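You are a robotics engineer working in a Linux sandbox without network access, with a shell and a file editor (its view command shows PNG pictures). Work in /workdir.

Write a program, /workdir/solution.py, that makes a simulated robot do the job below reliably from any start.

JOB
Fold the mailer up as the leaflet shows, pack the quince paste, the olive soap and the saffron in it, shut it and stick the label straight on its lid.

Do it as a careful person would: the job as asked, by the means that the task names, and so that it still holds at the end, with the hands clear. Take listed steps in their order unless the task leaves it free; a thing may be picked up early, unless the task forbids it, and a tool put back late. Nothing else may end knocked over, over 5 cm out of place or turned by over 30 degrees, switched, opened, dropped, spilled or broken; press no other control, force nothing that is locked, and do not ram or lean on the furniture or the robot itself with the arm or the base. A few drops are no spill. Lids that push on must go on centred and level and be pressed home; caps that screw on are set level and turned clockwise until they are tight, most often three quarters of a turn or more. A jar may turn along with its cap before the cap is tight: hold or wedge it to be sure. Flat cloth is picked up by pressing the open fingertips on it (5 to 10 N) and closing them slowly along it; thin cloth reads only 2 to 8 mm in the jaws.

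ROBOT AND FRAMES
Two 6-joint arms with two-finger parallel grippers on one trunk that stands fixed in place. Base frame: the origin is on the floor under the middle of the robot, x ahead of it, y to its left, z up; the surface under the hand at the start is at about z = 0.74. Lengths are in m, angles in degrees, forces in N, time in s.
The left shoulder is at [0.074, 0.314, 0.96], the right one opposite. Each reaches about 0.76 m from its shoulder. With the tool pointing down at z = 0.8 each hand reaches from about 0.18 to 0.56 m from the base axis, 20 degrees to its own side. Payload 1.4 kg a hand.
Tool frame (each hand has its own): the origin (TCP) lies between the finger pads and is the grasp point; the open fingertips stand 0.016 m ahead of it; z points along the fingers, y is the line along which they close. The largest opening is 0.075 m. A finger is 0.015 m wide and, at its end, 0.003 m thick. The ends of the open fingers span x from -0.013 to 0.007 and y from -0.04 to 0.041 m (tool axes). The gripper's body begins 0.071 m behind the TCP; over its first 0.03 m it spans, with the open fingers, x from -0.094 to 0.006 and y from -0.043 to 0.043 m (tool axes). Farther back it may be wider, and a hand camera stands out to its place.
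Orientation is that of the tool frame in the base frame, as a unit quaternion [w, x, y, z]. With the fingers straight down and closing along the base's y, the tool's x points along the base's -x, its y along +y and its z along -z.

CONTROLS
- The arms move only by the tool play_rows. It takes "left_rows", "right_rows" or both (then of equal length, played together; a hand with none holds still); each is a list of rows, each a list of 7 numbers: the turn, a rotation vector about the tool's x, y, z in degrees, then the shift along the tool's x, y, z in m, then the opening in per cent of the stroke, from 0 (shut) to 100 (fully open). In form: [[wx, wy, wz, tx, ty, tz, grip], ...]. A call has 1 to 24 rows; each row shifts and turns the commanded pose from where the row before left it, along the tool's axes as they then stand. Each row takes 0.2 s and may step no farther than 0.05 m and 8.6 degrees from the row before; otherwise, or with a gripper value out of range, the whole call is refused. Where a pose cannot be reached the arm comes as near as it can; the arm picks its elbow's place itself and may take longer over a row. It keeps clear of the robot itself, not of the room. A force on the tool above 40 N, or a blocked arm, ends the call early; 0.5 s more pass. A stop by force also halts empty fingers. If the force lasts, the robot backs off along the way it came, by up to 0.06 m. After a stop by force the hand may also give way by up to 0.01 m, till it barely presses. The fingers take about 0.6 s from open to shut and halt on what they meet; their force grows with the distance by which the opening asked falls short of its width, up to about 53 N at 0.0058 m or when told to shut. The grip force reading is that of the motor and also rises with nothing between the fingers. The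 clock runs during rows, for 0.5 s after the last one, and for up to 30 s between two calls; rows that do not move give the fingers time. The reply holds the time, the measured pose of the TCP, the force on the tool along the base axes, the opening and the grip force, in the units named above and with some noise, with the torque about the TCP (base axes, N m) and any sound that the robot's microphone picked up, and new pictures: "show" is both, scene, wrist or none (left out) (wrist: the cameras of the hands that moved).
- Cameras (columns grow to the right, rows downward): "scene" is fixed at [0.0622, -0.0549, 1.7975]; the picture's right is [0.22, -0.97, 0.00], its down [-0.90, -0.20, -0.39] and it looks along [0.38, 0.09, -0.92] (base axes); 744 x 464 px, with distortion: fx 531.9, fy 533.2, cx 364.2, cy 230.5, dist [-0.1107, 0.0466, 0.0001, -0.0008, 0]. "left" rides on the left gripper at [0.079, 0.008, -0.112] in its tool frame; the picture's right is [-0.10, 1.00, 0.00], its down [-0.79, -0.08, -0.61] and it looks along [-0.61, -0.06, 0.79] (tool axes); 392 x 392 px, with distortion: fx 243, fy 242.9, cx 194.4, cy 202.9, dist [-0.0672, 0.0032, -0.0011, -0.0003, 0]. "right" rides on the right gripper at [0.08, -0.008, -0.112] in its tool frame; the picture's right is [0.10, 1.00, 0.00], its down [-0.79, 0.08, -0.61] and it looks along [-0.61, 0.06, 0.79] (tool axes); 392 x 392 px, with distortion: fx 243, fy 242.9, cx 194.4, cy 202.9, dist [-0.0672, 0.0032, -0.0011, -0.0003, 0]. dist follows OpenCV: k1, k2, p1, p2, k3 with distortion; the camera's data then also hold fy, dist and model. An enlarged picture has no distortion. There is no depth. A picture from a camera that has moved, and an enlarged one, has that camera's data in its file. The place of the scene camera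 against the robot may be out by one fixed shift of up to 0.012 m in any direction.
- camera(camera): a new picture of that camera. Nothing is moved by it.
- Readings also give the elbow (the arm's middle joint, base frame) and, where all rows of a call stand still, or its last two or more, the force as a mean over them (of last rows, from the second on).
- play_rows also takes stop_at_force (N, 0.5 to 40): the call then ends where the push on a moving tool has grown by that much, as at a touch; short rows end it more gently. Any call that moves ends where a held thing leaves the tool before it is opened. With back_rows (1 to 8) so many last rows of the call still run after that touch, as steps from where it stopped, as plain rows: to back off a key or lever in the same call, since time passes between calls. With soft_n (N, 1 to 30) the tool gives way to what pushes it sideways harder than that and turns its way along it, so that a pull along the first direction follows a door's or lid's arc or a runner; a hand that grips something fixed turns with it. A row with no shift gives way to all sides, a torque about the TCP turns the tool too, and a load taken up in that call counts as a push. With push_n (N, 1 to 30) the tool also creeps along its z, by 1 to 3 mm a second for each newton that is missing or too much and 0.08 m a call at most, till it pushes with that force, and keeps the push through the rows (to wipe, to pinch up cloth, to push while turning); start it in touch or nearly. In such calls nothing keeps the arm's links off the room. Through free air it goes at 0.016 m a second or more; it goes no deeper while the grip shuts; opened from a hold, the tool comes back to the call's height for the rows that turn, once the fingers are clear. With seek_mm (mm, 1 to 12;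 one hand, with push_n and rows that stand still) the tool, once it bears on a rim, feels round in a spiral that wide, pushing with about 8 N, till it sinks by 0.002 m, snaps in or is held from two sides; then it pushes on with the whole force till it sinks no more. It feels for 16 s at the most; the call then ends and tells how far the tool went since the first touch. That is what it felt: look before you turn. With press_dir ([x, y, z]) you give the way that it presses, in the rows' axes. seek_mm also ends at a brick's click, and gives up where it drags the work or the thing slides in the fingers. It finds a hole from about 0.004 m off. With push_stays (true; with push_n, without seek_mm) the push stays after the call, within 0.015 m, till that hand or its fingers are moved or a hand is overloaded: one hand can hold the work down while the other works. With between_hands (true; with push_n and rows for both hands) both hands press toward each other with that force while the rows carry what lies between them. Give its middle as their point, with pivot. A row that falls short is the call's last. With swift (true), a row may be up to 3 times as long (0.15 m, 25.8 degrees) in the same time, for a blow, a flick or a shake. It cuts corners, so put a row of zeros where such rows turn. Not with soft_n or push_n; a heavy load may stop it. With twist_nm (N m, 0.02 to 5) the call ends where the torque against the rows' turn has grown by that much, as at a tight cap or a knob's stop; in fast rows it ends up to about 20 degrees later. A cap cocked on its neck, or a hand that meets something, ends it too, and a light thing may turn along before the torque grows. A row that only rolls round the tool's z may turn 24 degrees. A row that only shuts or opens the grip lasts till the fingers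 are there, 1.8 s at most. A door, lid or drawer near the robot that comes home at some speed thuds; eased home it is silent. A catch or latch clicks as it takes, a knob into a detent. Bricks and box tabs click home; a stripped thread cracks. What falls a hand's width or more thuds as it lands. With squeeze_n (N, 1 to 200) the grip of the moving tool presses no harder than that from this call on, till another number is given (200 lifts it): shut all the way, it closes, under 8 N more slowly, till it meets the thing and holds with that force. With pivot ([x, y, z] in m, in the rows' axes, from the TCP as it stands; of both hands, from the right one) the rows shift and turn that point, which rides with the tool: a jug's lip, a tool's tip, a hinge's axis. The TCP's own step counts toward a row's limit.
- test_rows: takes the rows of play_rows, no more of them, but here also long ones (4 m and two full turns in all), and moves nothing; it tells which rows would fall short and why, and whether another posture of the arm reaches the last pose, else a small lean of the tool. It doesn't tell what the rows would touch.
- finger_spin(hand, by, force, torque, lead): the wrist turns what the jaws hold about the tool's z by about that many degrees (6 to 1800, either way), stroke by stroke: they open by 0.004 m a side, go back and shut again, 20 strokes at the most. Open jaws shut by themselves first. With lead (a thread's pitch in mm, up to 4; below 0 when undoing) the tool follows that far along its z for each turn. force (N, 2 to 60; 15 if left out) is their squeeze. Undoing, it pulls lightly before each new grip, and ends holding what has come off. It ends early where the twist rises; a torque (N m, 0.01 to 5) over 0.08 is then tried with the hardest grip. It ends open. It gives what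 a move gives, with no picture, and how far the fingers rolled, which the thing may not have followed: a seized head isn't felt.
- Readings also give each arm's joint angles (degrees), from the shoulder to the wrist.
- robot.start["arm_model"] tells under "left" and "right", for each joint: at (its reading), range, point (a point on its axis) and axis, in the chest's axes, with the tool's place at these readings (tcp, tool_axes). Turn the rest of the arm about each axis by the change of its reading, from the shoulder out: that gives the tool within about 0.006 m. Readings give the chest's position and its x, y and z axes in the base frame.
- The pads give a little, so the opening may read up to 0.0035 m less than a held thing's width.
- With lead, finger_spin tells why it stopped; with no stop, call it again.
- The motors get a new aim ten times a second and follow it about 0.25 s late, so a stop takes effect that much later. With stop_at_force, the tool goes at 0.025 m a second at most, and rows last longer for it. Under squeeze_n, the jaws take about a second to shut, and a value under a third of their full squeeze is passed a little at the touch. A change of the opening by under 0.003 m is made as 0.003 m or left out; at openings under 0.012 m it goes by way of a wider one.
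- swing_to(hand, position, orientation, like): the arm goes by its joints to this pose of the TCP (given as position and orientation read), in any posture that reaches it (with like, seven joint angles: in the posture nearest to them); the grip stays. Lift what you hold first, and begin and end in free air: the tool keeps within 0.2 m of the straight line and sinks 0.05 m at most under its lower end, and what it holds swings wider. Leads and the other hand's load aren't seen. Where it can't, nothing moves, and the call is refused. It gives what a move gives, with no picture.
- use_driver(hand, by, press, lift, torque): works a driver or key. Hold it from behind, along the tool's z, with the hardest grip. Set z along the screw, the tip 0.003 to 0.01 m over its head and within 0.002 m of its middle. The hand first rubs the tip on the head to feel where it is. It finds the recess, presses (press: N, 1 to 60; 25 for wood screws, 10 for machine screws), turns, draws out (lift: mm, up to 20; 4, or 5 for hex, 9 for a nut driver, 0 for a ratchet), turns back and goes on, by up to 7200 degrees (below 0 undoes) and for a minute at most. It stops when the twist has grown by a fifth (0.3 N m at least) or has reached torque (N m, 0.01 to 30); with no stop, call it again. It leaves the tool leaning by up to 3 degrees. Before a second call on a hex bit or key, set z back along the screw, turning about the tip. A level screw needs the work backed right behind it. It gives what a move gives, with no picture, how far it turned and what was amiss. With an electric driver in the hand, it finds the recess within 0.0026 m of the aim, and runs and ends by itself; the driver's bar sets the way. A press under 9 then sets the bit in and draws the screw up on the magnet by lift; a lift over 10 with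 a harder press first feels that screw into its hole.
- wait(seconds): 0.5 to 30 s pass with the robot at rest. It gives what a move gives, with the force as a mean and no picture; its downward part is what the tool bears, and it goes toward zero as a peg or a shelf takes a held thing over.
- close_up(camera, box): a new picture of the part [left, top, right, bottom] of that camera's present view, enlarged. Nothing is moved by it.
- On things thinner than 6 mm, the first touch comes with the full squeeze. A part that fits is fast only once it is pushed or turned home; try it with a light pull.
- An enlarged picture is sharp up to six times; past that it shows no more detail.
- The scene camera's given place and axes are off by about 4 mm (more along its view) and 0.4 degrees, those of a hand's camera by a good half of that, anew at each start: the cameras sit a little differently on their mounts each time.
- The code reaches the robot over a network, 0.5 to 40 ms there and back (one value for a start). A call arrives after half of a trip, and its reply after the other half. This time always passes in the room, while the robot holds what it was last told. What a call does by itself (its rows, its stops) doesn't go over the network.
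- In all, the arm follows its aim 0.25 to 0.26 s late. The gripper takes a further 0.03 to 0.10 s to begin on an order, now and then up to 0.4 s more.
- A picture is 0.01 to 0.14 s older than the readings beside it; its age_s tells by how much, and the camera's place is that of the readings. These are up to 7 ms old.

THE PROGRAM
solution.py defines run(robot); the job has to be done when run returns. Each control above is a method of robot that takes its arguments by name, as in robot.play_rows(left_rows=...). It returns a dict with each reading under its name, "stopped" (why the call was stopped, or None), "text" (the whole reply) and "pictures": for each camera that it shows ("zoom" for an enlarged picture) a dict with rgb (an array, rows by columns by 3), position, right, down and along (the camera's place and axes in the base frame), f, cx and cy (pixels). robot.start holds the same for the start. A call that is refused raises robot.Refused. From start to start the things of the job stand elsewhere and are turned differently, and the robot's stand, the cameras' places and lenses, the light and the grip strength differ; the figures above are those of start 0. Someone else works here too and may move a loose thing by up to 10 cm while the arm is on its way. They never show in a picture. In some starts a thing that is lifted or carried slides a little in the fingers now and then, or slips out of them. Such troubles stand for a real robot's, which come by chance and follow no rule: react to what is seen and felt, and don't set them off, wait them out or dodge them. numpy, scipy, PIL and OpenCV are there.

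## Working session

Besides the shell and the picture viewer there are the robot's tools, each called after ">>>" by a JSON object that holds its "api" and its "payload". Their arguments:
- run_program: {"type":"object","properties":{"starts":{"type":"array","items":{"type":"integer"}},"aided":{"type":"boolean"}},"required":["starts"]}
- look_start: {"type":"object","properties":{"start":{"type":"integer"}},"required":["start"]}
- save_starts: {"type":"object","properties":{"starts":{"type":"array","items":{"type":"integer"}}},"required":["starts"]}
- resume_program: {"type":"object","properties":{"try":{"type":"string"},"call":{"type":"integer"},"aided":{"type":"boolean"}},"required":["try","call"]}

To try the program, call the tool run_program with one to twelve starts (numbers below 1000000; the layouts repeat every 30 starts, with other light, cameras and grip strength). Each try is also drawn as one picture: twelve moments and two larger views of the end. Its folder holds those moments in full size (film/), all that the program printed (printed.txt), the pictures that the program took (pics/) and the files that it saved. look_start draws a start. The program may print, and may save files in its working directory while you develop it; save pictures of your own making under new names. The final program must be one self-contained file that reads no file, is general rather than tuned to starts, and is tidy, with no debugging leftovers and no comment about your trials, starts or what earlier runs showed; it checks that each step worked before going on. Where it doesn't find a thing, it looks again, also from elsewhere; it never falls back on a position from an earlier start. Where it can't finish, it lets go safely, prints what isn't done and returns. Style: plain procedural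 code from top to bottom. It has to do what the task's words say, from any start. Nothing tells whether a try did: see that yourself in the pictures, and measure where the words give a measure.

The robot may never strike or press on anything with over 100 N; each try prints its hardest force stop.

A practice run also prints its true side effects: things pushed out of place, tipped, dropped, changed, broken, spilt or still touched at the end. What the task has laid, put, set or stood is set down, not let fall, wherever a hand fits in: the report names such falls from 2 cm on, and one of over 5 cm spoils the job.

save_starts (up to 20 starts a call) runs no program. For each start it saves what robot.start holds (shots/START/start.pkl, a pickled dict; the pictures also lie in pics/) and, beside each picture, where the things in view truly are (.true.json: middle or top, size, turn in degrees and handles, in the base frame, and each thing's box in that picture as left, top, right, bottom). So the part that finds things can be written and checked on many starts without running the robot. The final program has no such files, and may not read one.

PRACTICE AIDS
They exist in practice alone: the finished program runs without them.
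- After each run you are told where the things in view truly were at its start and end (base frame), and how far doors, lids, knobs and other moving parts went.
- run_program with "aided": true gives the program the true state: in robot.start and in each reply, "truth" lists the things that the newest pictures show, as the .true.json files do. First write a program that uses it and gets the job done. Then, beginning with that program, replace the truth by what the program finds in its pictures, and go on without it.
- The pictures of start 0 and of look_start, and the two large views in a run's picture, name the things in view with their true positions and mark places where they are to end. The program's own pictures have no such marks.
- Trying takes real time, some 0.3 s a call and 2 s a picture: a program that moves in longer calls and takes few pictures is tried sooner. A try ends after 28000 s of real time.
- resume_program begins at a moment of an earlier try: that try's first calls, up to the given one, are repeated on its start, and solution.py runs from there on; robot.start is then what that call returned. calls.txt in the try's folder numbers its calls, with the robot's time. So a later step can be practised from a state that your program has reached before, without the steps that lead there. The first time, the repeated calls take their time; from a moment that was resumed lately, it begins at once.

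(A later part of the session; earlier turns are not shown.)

```bash
cd /workdir; cat src/3_vision.py
```

```text
# ---------------------------------------------------------------- pictures

def project(pic, points):
    d = np.asarray(points, float) - pic["position"]
    z = np.maximum(d @ pic["along"], 1e-3)
    x, y = d @ pic["right"] / z, d @ pic["down"] / z
    if "dist" in pic:
        k1, k2, p1, p2, k3 = pic["dist"]
        r2 = np.minimum(x * x + y * y, 2.5)
        k = 1 + r2 * (k1 + r2 * (k2 + r2 * k3))
        x, y = x * k + 2 * p1 * x * y + p2 * (r2 + 2 * x * x), y * k + p1 * (r2 + 2 * y * y) + 2 * p2 * x * y
    return np.stack([pic["cx"] + pic["f"] * x, pic["cy"] + pic.get("fy", pic["f"]) * y], -1)


def small_move(x):
    return frame(Rotation.from_rotvec(x[:3]).as_matrix(), x[3:6])


def camera_frame(pic):
    axes = np.column_stack([pic["right"], pic["down"], pic["along"]])
    return frame(Rotation.from_matrix(axes).as_matrix(), pic["position"])


def placed(pic, C):
    return {**pic, "right": C[:3, 0], "down": C[:3, 1], "along": C[:3, 2], "position": C[:3, 3]}


def snapshot(camera, box=None):
    """A new picture with its log colours, its camera put where the calibration says it stands."""
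    if box is None:
        pause(1)
        pic = call("camera", camera=camera)["pictures"][camera]
    else:
        pic = call("close_up", camera=camera, box=[float(v) for v in box])["pictures"]["zoom"]
    pic = {**pic, "log": np.log(cv2.GaussianBlur(np.float32(pic["rgb"]), (0, 0), 0.7) + 4), "camera": camera}
    if camera == "scene":
        return placed(pic, S["scene"]["correction"] @ camera_frame(pic))
    pic.update(read=read_joints(camera), mount=np.linalg.inv(read_pose(camera) @ TIP) @ camera_frame(pic))
    return placed(pic, pose(camera) @ pic["mount"] @ small_move(S[camera]["errors"][9:]))


def scene_of(points, margin=0.02):
    """An enlarged scene picture that holds these points."""
    whole = placed(S["scene"], S["scene"]["correction"] @ camera_frame(S["scene"]))
    px = project(whole, points)
    size = np.array(whole["rgb"].shape[1::-1], float)
    half = size / 2 * np.clip(((np.ptp(px, axis=0) + 2 * margin * whole["f"]) / size).max(), 1 / 6, 1)
    middle = np.clip((px.min(0) + px.max(0)) / 2, half, size - half)
    return snapshot("scene", np.r_[middle - half, middle + half])


def sample(image, px):
    px = np.asarray(px, np.float32)
    rows = px.reshape(-1, px.shape[-2], 2)
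    values = cv2.remap(image, rows[..., 0], rows[..., 1], cv2.INTER_LINEAR, borderValue=(np.nan,) * 3)
    return values.reshape(px.shape[:-1] + image.shape[2:])


def from_above(pic, centre, half, z, cell):
    """Log colours of the plane z on a square grid whose columns run along x and rows along y, and that grid."""
    ticks = np.arange(-half, half + cell / 2, cell)
    x, y = np.meshgrid(centre[0] + ticks, centre[1] + ticks)
    grid = np.stack([x, y, np.full_like(x, z)], -1)
    ahead = (grid - pic["position"]) @ pic["along"] > 0.02
    return np.where(ahead[..., None], sample(pic["log"], project(pic, grid)), np.nan), grid


def warmth(log):
    """Near zero on the robot and on paper, more on the card, most on the wood."""
    return log[..., 0] - log[..., 2]


def viewing(hand, target, lean=(0.1, 0.0), roll=0, distance=0.39):
    """A pose from which the hand's camera sees the target; lean is along and across the arm's line."""
    out = np.r_[target[:2], 0] - shoulder(hand)
    along = lean[0] + max(0.0, 2.6 * (np.linalg.norm(out) - 0.42))
    R = tool_axes(along * unit(out) + lean[1] * SIGN[hand] * np.cross(UP, unit(out)) - UP,
                  rot(UP, SIGN[hand] * roll) @ -out)
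    return frame(R, target - R @ (np.array([0.08, 0, -0.128]) + distance * np.array([-0.4, 0, 0.92])))


# ---------------------------------------------------------------- the flat blank, and calibrating on it

FINGERTIPS = np.array([(0.006, 0.0393, -0.0003), (0.006, -0.0393, -0.0003)])
ARM_PRIOR = np.r_[[3.0] * 6, [0.015] * 3, [0.004] * 3, 0.0015, 0.0015, 0.0025]
VIEWS = [((0.1, 0.0), 0), ((0.35, 0.4), 60), ((0.45, 0.0), -70), ((0.1, 0.5), 15), ((0.5, -0.1), 75), ((0.3, 0.3), -40)]


def match_blank(pic, centre, reach, yaws, cell=0.004):
    """The flat blank's likeliest pose within reach of centre (or None), and the card's warmth."""
    log, grid = from_above(pic, centre, 0.32 + reach, TABLE + CARD, cell)
    warm = warmth(log)
    lit = np.nan_to_num(log[..., 0]) > np.percentile(pic["log"][..., 0], 75) - 1.0
    counts, edges = np.histogram(warm[lit], np.arange(-0.5, 2.5, 0.02))
    counts = cv2.GaussianBlur(np.float32(counts)[None], (0, 0), 2)[0]
    peaks = [edges[i] + 0.01 for i in range(len(counts))
             if counts[i] == counts[max(i - 5, 0):i + 6].max() > 0.04 * counts.max()]
    best, found = 0.0, (None, None)
    for card in peaks:
        like = np.where(lit, np.exp(-((warm - card) / 0.13) ** 2), 0)
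        wood = np.where(lit, np.clip((warm - card - 0.12) / 0.12, 0, 1), 0)
        for yaw in yaws if wood.sum() > 0.1 * lit.sum() else ():
            inside = blank_mask(yaw, 0.32, cell)
            ring = cv2.dilate(inside, np.ones((13, 13), np.uint8)) - inside
            score = cv2.matchTemplate(np.float32(like - wood), np.float32(inside) - ring, cv2.TM_CCORR)
            _, peak, _, (col, row) = cv2.minMaxLoc(score / (inside.sum() + ring.sum()))
            if peak > best:
                best, found = peak, (level(*grid[row + len(ring) // 2, col + len(ring) // 2, :2], yaw), card)
    return found


def outline_edges(pic, M, card, span):
    """Where the blank's cut edge shows within span pixels of its place: points, pixel normals and pixels."""
    px = project(pic, apply(M, OUTLINE))
    along = project(pic, apply(M, OUTLINE + 0.001 * np.cross(UP, OUTWARD))) - px
    normal = along[:, ::-1] * [-1, 1] / (np.linalg.norm(along, axis=1)[:, None] + 1e-9)
    steps = np.arange(-span - 2, span + 2.01, 0.5)
    log = sample(pic["log"], px[:, None] + steps[None, :, None] * normal[:, None])
    warm, lit = warmth(log), log[..., 0] > np.percentile(pic["log"][..., 0], 75) - 1.0
    like = np.exp(-((warm - card) / 0.16) ** 2) * lit
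    score = np.nan_to_num(np.clip(like[:, :-6] - like[:, 6:], 0, 1) * (warm[:, 6:] > warm[:, :-6]) * lit[:, 6:])
    weight = score ** 4 * (np.abs(np.arange(score.shape[1]) - score.argmax(1)[:, None]) < 5)
    offset = weight @ steps[3:-3] / (weight.sum(1) + 1e-9)
    seen = (score.max(1) > 0.4) & ((apply(M, OUTLINE) - pic["position"]) @ pic["along"] > 0.05)
    return OUTLINE[seen], normal[seen], (px + offset[:, None] * normal)[seen]


def misfit(pic, M, edges):
    points, normal, px = edges
    return ((project(pic, apply(M, points)) - px) * normal).sum(1)


def fit_blank(pic, M, card, spans, tilt):
    """The blank's pose refined on its outline, or None; the camera's attitude may be out by `tilt` radians."""
    x, prior = np.zeros(6), np.array([tilt, tilt, 0.2, 0.05, 0.05, 0.2 * tilt])
    for span in spans:
        edges = outline_edges(pic, M @ small_move(x), card, span)
        if len(edges[0]) < 40:
            return None
        x = least_squares(lambda x: np.r_[misfit(pic, M @ small_move(x), edges), x / prior], x,
                          loss="cauchy", f_scale=max(span / 6, 0.6), x_scale=prior).x
    M = M @ small_move(x)
    shown = sample(pic["log"], project(pic, apply(M, OUTLINE)))[:, 0] > np.percentile(pic["log"][..., 0], 75) - 0.8
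    return M if (np.abs(misfit(pic, M, edges)) < 1.2).sum() > 0.6 * max(shown.sum(), 80) else None


def spot_blank(tilt):
    """The flat blank's pose as the scene camera shows it; an arm that may hide it is moved."""
    table = np.array([(x, y, TABLE) for x in (0.15, 0.78) for y in (-0.3, 0.45)])
    for height in (0.0, 0.1, -0.1):
        if height:
            fly("left", *(raised(parked(hand), height) for hand in HANDS), hold=1)
        M, card = match_blank(scene_of(table, 0), (0.43, 0.08), 0.24, range(0, 360, 6))
        seen = None if M is None else fit_blank(scene_of(apply(M, OUTLINE)), M, card, (16, 8, 4, 3), tilt)
        if seen is not None:
            S["card"]["scene"] = card
            return seen
    raise Trouble("the flat mailer is not to be seen")


def find_blank():
    """Looks for the flat blank and tells whether it lies where it was thought to."""
    before, seen = S["M"], spot_blank(0.002)
    S["M"] = level(*seen[:2, 3], yaw_of(seen))
    return np.all(np.less(apart(before, S["M"]), (0.002, 0.7)))


def fingertip_pixels(pictures, expected):
    """The open fingers' ends in a hand's pictures, where they alone stay dark; None if they aren't clear."""
    grey = np.float32(np.percentile([pic["rgb"][..., 0] for pic in pictures], 75, axis=0))
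    found = []
    for u, v in expected:
        patch = cv2.resize(cv2.getRectSubPix(grey, (41, 41), (float(u), float(v) + 6)), None, fx=4, fy=4)
        dark, light = np.percentile(patch, [5, 70])
        _, parts = cv2.connectedComponents(np.uint8(patch < (dark + light) / 2))
        rows, cols = np.nonzero(parts == np.bincount(parts[-1], minlength=2)[1:].argmax() + 1)
        if light < 1.8 * dark or not len(rows) or rows.min() == 0:
            return None
        found.append((u + (cols[rows < rows.min() + 12].mean() - 81.5) / 4, v + 6 + (rows.min() - 81.5) / 4))
    return np.array(found)


def calibrate(hand):
    """Fits the arm's errors to its sightings of the blank, and tells how badly each of them agrees."""
    arm, first = S[hand], S[hand]["sightings"][0][0]
    tips = fingertip_pixels([s[0] for s in arm["sightings"]], project(placed(first, first["mount"]), FINGERTIPS))
    flexed = [pic["read"] + FLEX * torques(hand, pic["read"], NO_FORCE, 1.0) for pic, _, _ in arm["sightings"]]

    def residuals(x):
        out = [x / ARM_PRIOR]
        for q, (pic, seen, M) in zip(flexed, arm["sightings"]):
            C = shift(x[6:9]) @ chain(hand, q + x[:6])[0] @ TIP @ pic["mount"] @ small_move(x[9:])
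            D = np.linalg.inv(M) @ C @ np.linalg.inv(camera_frame(pic)) @ seen
            out += [D[:3, 3] / 0.001, rotvec(D[:3, :3]) / 0.25]
        if tips is not None:
            out.append(np.ravel(project(placed(first, first["mount"] @ small_move(x[9:])), FINGERTIPS) - tips) / 0.7)
        return np.concatenate(out)
    fit = least_squares(residuals, arm["errors"], x_scale=ARM_PRIOR)
    arm.update(aim=arm["aim"] + fit.x[:6] - arm["errors"][:6], errors=fit.x)
    return np.abs(fit.fun[15:15 + 6 * len(flexed)]).reshape(-1, 6).max(1)


def sight(hand, views):
    """Calibrates an arm on views of the flat blank; views of a blank that has moved meanwhile are taken again."""
    sightings, kept = S[hand]["sightings"], len(S[hand]["sightings"])
    for _ in range(3):
        for lean, roll in views:
            T = viewing(hand, apply(S["M"], 0.03 * Y), lean, roll)
            if best_joints(hand, T)[1] > 1:
                continue
            fly(hand, T, gap=STROKE)
            pic = snapshot(hand)
            M, card = match_blank(pic, S["M"][:2, 3], 0.06, yaw_of(S["M"]) + np.arange(-9, 10, 3))
            seen = None if M is None else fit_blank(pic, M, card, (24, 16, 10, 6, 3, 3), 0.08)
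            if seen is not None:
                S["card"][hand] = card
                sightings.append((pic, seen, S["M"]))
                calibrate(hand)
        fly(hand, parked(hand), hold=1)
        if not find_blank():
            del sightings[kept:]
        elif len(sightings) >= kept + 2:
            break
        else:
            views = VIEWS
    require(len(sightings) >= 2, f"the {hand} camera doesn't show the mailer")
    while (misses := calibrate(hand)).max() > 5 and len(sightings) > 2:
        sightings.pop(misses.argmax())


def survey():
    """Takes the flat blank for the measure of all things: the scene camera and both arms are set by it."""
    park()
    seen = spot_blank(0.01)
    S["M"] = level(*seen[:2, 3], yaw_of(seen))
    S["scene"]["correction"] = S["M"] @ np.linalg.inv(seen)
    for hand in HANDS:
        sight(hand, VIEWS[:3])


# ---------------------------------------------------------------- the cartons and the label

HEIGHTS = {**dict.fromkeys(CARTONS, TABLE), "label": TABLE + 0.075}
FEEDER = shift([0, 0.041, -0.075])


def ramp(value, low, high):
    return np.clip((np.nan_to_num(value, nan=low) - low) / (high - low), 0, 1)


def likeness(name, log, pic):
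    """How much these log colours look like the thing's, from 0 to 1."""
    wood = pic["log"][::4, ::4][warmth(pic["log"][::4, ::4]) > 0.55]
    wood = np.median(wood, axis=0) if len(wood) else np.array([5.0, 4.65, 4.2])
    red, yellow, light = log[..., 0] - log[..., 1], log[..., 1] - log[..., 2], log[..., 0] - wood[0]
    if name == "quince paste":
        return ramp(yellow - wood[1] + wood[2], 0.15, 0.3) * ramp(red, 0.2, 0.3) * ramp(light, -0.9, -0.6)
    if name == "olive soap":
        return ramp(yellow - red, 0.25, 0.4) * ramp(-red, -0.1, 0.0) * ramp(light, -1.8, -1.4)
    if name == "saffron":
        return ramp(red - yellow, 0.1, 0.3) * ramp(red, 0.35, 0.45) * ramp(light, -1.4, -1.0)
    grey = ramp(-warmth(log), -0.4, -0.25)
    return grey * (ramp(light, -0.1, 0.15) if name == "label" else ramp(-light, 0.1, 0.4))


def filled(shape, px):
    """A mask of the pixels' convex hull."""
    return cv2.fillConvexPoly(np.zeros(shape, np.uint8), cv2.convexHull(np.int32(np.clip(px, -4e3, 4e3) * 16)), 1, shift=4)


def climb(score, x, steps, rounds):
    """Raises score(x) by trying each number up and down by its step, and halves the steps `rounds` times."""
    x, best = np.array(x, float), score(x)
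    for scale in 0.5 ** np.arange(rounds):
        for _ in range(8):
            before = best
            for move in np.vstack([np.diag(steps), -np.diag(steps)]) * scale:
                if (value := score(x + move)) > best:
                    x, best = x + move, value
            if best == before:
                break
    return x, best


def stances(name):
    """The thing's length, width and height as it lies flat and, for a carton, as it stands on a side or an end."""
    a, b, c = SIZES[name]
    return [(a, b, c), (a, c, b), (b, c, a)] if name in CARTONS else [(a, b, c)]


def match_thing(name, pic, centre, reach, cell=0.003):
    """The thing's likeliest pose within reach of centre, or None."""
    log, grid = from_above(pic, centre, reach + 0.12, HEIGHTS[name] + 0.8 * SIZES[name][2], cell)
    like = cv2.morphologyEx(np.float32(likeness(name, log, pic)), cv2.MORPH_CLOSE, np.ones((3, 3)))
    best, found, n = 0.25, None, round(0.12 / cell)
    for yaw in range(0, 360 if name == "label" else 180, 12):
        def mask(thing, T=np.eye(4)):
            return filled((2 * n + 1,) * 2, apply(level(0, 0, yaw) @ T, corners(SIZES[thing]))[:, :2] / cell + n)
        inside = mask(name)
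        ring = cv2.dilate(inside, np.ones((11, 11), np.uint8)) - cv2.dilate(inside, np.ones((5, 5), np.uint8))
        score = cv2.matchTemplate(like, np.float32(inside / inside.sum() - 1.5 * ring / ring.sum()), cv2.TM_CCORR)
        if name == "label":
            dark = mask("feeder", FEEDER) * (1 - inside) - 0.3 * ring * (1 - mask("feeder", FEEDER))
            dark = np.float32(dark / np.maximum(dark, 0).sum())
            score *= cv2.matchTemplate(np.float32(likeness("feeder", log, pic)), dark, cv2.TM_CCORR).clip(0)
        _, peak, _, (col, row) = cv2.minMaxLoc(score)
        if peak > best:
            best, found = peak, level(*grid[row + n, col + n, :2], yaw, HEIGHTS[name])
    return found


def fit_thing(name, pic, T, least=0.75):
    """The thing's pose and stance refined on its colour, or None if less than that share of it shows."""
    width = int(np.ptp(project(pic, apply(T, corners(SIZES[name]))), axis=0).max() / 10) | 1
    like = cv2.morphologyEx(np.float32(likeness(name, pic["log"], pic)), cv2.MORPH_CLOSE, np.ones((width, width)))

    def pixels(x, size):
        return project(pic, apply(T @ level(*x, 0), corners(size)))

    def cover(x, size):
        mask = filled(like.shape, pixels(x, size))
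        return (cv2.mean(like, mask)[0] - 0.45) * cv2.countNonZero(mask) * (1 if size == SIZES[name] else 0.92)
    fits = [(*climb(lambda x: cover(x, size), (0, 0, turn), (0.004, 0.004, 5), 5), size) for size in stances(name)
            for turn in ((0,) if size == SIZES[name] else (0, 90))]
    x, _, size = max(fits, key=lambda fit: fit[1])
    px, T = pixels(x, size), T @ level(*x, 0)
    whole = np.all((px > -2) & (px < np.add(like.shape[::-1], 2))) and cv2.mean(like, filled(like.shape, px))[0] > least
    return (T, size) if whole and (name in CARTONS or stands_out(name, pic, T)) else None


def stands_out(name, pic, T, times=3):
    """Whether so many times more of the thing's colour shows at T than beside it; glare may wash out its top."""
    like = likeness(name, pic["log"], pic)
    near, far = (filled(like.shape, project(pic, apply(T, corners(np.add(SIZES[name], (margin, margin, 0))))))
                 for margin in (0.014, 0.05))
    return like[near > 0].sum() > max(0.05 * near.sum(), times * like[far > near].sum())


def unmistakable(name, pic, T, size):
    """Whether the thing lies flat and alone and shows print on its top, as furniture of its colour does not."""
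    top = corners(np.multiply(size, (0.6, 0.6, 0))) + size[2] * UP
    green = pic["log"][filled(pic["log"].shape[:2], project(pic, apply(T, top))) > 0, 1]
    return size == SIZES[name] and green.std() > 0.04 and stands_out(name, pic, T, 16)


def look_from_above(name, centre, reach):
    """The thing's pose and stance if the scene camera leaves no doubt of them, and the likeliest place for it."""
    area = apply(shift([*centre, TABLE]), corners([2 * reach, 2 * reach, 0.08]))
    T = match_thing(name, scene_of(area, 0), centre, reach)
    if T is None:
        return None, []
    pic = scene_of(apply(T, corners(SIZES[name])), 0.04)
    seen = fit_thing(name, pic, T)
    return seen if seen and unmistakable(name, pic, *seen) else None, [T[:2, 3]]


def look_with(hand, name, centre, reach):
    """The thing's pose and stance if the hand's camera leaves no doubt of them or shows them twice, else None."""
    found = seen = None
    for lean in ((0.1, 0.0), (0.1, 0.4), (0.45, 0.0)):
        views = [T for roll in (0, 70) if fits(hand, T := viewing(hand, np.r_[centre, TABLE], lean, roll), STROKE)]
        if found or not views:
            continue
        fly(hand, views[0], gap=STROKE)
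        pic = snapshot(hand)
        T = match_thing(name, pic, centre, reach)
        if T is None:
            break
        earlier, seen, centre, reach = seen, fit_thing(name, pic, T), T[:2, 3], 0.06
        if seen and (unmistakable(name, pic, *seen) or earlier and apart(earlier[0], seen[0])[0] < 0.012):
            found = seen
    fly(hand, parked(hand), hold=1)
    return found


def find(name):
    """Finds a carton or the label with the scene camera, or else with the hands' cameras."""
    known = [S["things"][name][0][:2, 3]] if name in S["things"] else []
    seen, hints = None, []
    for centre, reach in [*((centre, 0.13) for centre in known), ((0.47, 0.08), 0.56)]:
        if not seen:
            seen, hint = look_from_above(name, centre, reach)
            hints += hint
    stations = [(0.38, 0.44), (0.56, 0.36), (0.3, 0.22), (0.3, -0.1), (0.55, -0.15), (0.4, -0.28)]
    for centre in known + hints + stations[::1 if name in CARTONS[:2] else -1]:
        seen = seen or look_with("left" if centre[1] > 0.05 else "right", name, centre, 0.2)
    require(seen, f"the {name} is not to be seen")
    S["things"][name] = seen
    if name == "label":
        S["things"]["feeder"] = seen[0] @ FEEDER, SIZES["feeder"]
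    return seen[0]


def find_leaflet():
    """Points on the table where the white leaflet begins, beyond the place of work."""
    pic = scene_of(apply(shift([0.7, 0.15, TABLE]), corners([0.3, 0.7, 0])), 0)
    log, grid = from_above(pic, (0.9, 0.15), 0.32, TABLE, 0.008)
    white = (warmth(log) < S["card"]["scene"] - 0.2) & (log[..., 0] > np.median(pic["log"][..., 0]) - 0.35)
    white = cv2.morphologyEx(np.uint8(white), cv2.MORPH_OPEN, np.ones((2, 2)))
    return grid[(white > 0) & (grid[..., 0] < 0.8) & (grid[..., 1] > -0.05)]
```

```bash
cd /workdir; cat src/4_fit.py; cat dev2/build.py
```

```text
# ---------------------------------------------------------------- seeing how far the mailer is folded

def panel_map():
    """The number of the panel that covers each square millimetre of the flat blank; its origin is in the middle."""
    numbers = np.full((601, 601), 255, np.uint8)
    for k, panel in enumerate(PANELS.values()):
        cv2.fillPoly(numbers, [np.int32(np.round(np.array(panel[3]) * 1000 + 300))], k)
    return numbers


def panel_under(points):
    return PANEL_MAP[tuple(np.moveaxis(np.clip(np.int32(points[..., 1::-1] * 1000 + 300.5), 0, 600), -1, 0))]


PANEL_MAP = panel_map()
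SLABS = [np.array([(x, y, z) for x, y in panel[3] for z in (-CARD / 2, CARD / 2)]) for panel in PANELS.values()]
SLAB_PANEL = np.repeat(np.arange(len(SLABS)), [len(slab) for slab in SLABS])


def edge_samples():
    """Points on the cut edges and the creases with their outward normals and their panels; the cut edges come first."""
    cut = len(OUTLINE)
    points, normals = [OUTLINE * [1, 1, 0]], [OUTWARD]
    for parent, point, axis, outline in PANELS.values():
        edge, outward = border(outline, 0.005)
        if parent and not parent.endswith("top"):
            on_crease = np.linalg.norm(np.cross(edge - point, axis), axis=1) < 0.0006
            points.append(edge[on_crease])
            normals.append(outward[on_crease])
    points, normals = np.vstack(points), np.vstack(normals)
    return points, normals, panel_under(points - 0.002 * normals) % len(PANELS), np.arange(len(points)) < cut


EDGE, EDGE_OUTWARD, EDGE_PANEL, IS_CUT = edge_samples()
EDGE_ALONG = np.cross(UP, EDGE_OUTWARD)


def on_panels(frames, numbers, points):
    return np.einsum("nij,nj->ni", frames[numbers, :3, :3], points) + frames[numbers, :3, 3]


def frames_at(M, angles):
    return M @ np.array(list(panel_frames(angles).values()))


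def mailer_points(angles):
    return on_panels(frames_at(S["M"], angles), SLAB_PANEL, np.vstack(SLABS))


def with_evidence(pic):
    """Adds to a picture where it shows card (1) or table (-1), the way its edges run, and the dark flutes of cut card."""
    log, scale = pic["log"], pic["f"] / np.linalg.norm(S["M"][:3, 3] - pic["position"]) / 1000
    warm, mask = warmth(log) - S["card"][pic["camera"]], silhouette(pic, frames_at(S["M"], S["angles"]))
    wood = (cv2.dilate(mask, np.ones((81, 81))) > mask) & (warm > 0.15) & (warm < 0.65)
    red, green, blue = cv2.split(cv2.GaussianBlur(log, (0, 0), 0.7) - np.median(log[wood | ~wood.any()], axis=0))
    known = 1 - cv2.dilate(cv2.morphologyEx(np.uint8((warm < -0.2) | (warm > 0.65)), cv2.MORPH_OPEN, np.ones((3, 3))), np.ones((7, 7)))
    card = np.tanh(20 * (green - red) + 9 * (blue - green) - 2.2 * np.maximum(green, -0.4) - 1.8) * known
    flutes = cv2.morphologyEx(log[..., 1], cv2.MORPH_BLACKHAT, np.ones((max(int(4 * scale) | 1, 5),) * 2))
    flutes = cv2.GaussianBlur(np.minimum(flutes, 0.5) * known, (0, 0), 1.2 * scale) - 0.04 * known
    smooth = cv2.GaussianBlur(np.dstack([green, red - blue]), (0, 0), max(scale, 0.6))
    dx, dy = (cv2.Sobel(smooth, cv2.CV_32F, *order) / 8 * max(scale, 0.6) for order in ((1, 0), (0, 1)))
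    edges = np.dstack([(dx * dx - dy * dy).sum(2), 2 * (dx * dy).sum(2)]) / ((dx * dx + dy * dy).sum(2)[..., None] + 0.04 ** 2)
    return {**pic, "card": np.float32(card), "marks": np.float32(np.dstack([edges, flutes])), "scale": scale}


def silhouette(pic, frames):
    px = np.int32(np.clip(project(pic, on_panels(frames, SLAB_PANEL, np.vstack(SLABS))), -4e3, 4e3) * 16)
    mask = np.zeros(pic["log"].shape[:2], np.uint8)
    for k in range(len(SLABS)):
        cv2.fillConvexPoly(mask, cv2.convexHull(px[SLAB_PANEL == k]), 1, shift=4)
    return mask


def agreement(pic, frames):
    """How well the picture bears out the mailer's silhouette and its visible edges, in square millimetres."""
    mask, points = silhouette(pic, frames), on_panels(frames, EDGE_PANEL, EDGE)
    local = (np.vstack([points, pic["position"]]) - frames[:, None, :3, 3]) @ frames[:, :3, :3]
    near, eye = local[:, :-1], local[:, -1:]
    part = np.clip(near[..., 2:] / (near[..., 2:] - eye[..., 2:] + 1e-9), 0, 1)
    shown = ~((panel_under(near + part * (eye - near)) == np.arange(len(SLABS))[:, None]) & (part[..., 0] > 0.006)).any(0)
    rays = (eye[EDGE_PANEL, 0] - EDGE)[shown]
    facing = np.maximum((rays * EDGE_OUTWARD[shown]).sum(1) / np.linalg.norm(rays, axis=1), 0) * IS_CUT[shown]
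    px = project(pic, points[shown])
    u, v = (project(pic, on_panels(frames, EDGE_PANEL, EDGE + 0.001 * EDGE_ALONG)[shown]) - px).T / pic["scale"]
    square, skew, flutes = np.nan_to_num(sample(pic["marks"], px)).T
    lined_up = (square * (v * v - u * u) - skew * 2 * u * v) / (np.hypot(u, v) + 1e-6)
    area = cv2.mean(pic["card"], mask)[0] * cv2.countNonZero(mask) / pic["scale"] ** 2
    return area + 20 * lined_up.sum() + 100 * flutes @ facing


def refine(score, x, spread, rounds):
    """Raises score(x) with tries from a cloud that moves to the best of them and takes their shape."""
    random, cloud = np.random.default_rng(0), np.diag(np.square(spread))
    for _ in range(rounds):
        best = np.array(sorted(random.multivariate_normal(x, cloud, 36), key=score)[-8:])
        x, cloud = best.mean(0), 0.75 * cloud + 0.25 * (best - x).T @ (best - x) / len(best)
    return x


def loose_creases():
    """The creases that have been bent and that no latched side holds fast."""
    fast = [name for side in S["latched"] for name in PANELS
            if name in ("front", "back") or name.startswith(side) and "wing" not in name]
    return [name for name in S["angles"] if name not in fast]


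def fit_mailer(pictures, M, doubtful):
    """The mailer's pose and crease angles that agree best with the pictures; the doubtful ones may be far out."""
    names = list(dict.fromkeys([*doubtful, *loose_creases()]))
    usual, sure = np.array([S["angles"][name] for name in names], float), np.arange(len(names)) >= len(doubtful)

    def state(x):
        return M @ level(*x[:2] / 1000, x[2], 0), {**S["angles"], **dict(zip(names, x[3:]))}

    def score(x):
        frames = frames_at(*state(x))
        return sum(agreement(pic, frames) for pic in pictures) - np.where(sure, 8, 2) @ np.abs(x[3:] - usual)
    x = climb(lambda x: score(np.r_[x, usual]), np.zeros(3), (20, 20, 8), 2)[0]
    x = refine(score, np.r_[x, usual], np.r_[5, 5, 2, np.where(sure, 3, 8)], 14)
    for k in range(3, 3 + len(doubtful)):
        x = max([x, *(np.r_[x[:k], angle, x[k + 1:]] for angle in range(-60, 112, 3))], key=score)
    return state(refine(score, x, np.r_[1.5, 1.5, 0.7, np.where(sure, 2, 4)], 22))


def watching(hand):
    """Whether the hand is free and has the mailer before its camera."""
    x, y, z = apply(np.linalg.inv(pose(hand)), S["M"][:3, 3]) - [0.08, 0, -0.128]
    return hand not in (S["load"], S["held"] and S["held"][0]) and z > 0.15 and -0.9 < x / z < 0 and abs(y / z) < 0.6


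def mismatch(pictures, frames):
    """The share of the mailer's silhouette in which the pictures show the table."""
    shown = np.concatenate([pic["card"][silhouette(pic, frames) > 0] for pic in pictures])
    return (shown < -0.6).sum() / np.count_nonzero(shown) if np.count_nonzero(shown) > 3000 else 1.0


def see(creases={}):
    """Fits the mailer to new pictures; the named creases are thought to stand at these angles, but may be anywhere."""
    S["angles"].update(creases)
    for margin in (0.03, 0.06, 0.12):
        if S["held"]:
            follow()
        before, pictures = S["M"], [snapshot(hand) for hand in HANDS if watching(hand)]
        pictures = [with_evidence(pic) for pic in (*pictures, scene_of(mailer_points(S["angles"]), margin))]
        S["M"], S["angles"] = fit_mailer(pictures, before, list(creases))
        if S["held"]:
            hand, *grips = S["held"]
            S["held"] = hand, *(np.linalg.inv(S["M"]) @ before @ grip for grip in grips)
        if mismatch(pictures, frames_at(S["M"], S["angles"])) < 0.25 and apart(before, S["M"])[0] < 0.03:
            return
    raise Trouble("the mailer doesn't look as it should")
"""python3 dev2/build.py            -> the plain program in solution.py (and dev2/prog.py)
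python3 dev2/build.py 'code' [RUN N] -> program + hooks; code runs in place of run()'s body (steps(a,b) runs steps)."""
import sys,glob,textwrap
src='\n\n'.join(open(f).read().strip('\n')+'\n' for f in sorted(glob.glob('/workdir/src/[0-9]*.py')))
open('/workdir/dev2/prog.py','w').write(src)
if len(sys.argv)>1:
    if sys.argv[1]=='-': sys.exit()
    src+='\n\n'+open('/workdir/dev2/hooks.py').read()+f'\nRESUME={tuple(sys.argv[2:])!r}\n\ndef experiment():\n'+textwrap.indent(sys.argv[1],'    ')+'\n'
open('/workdir/solution.py','w').write(src)
```

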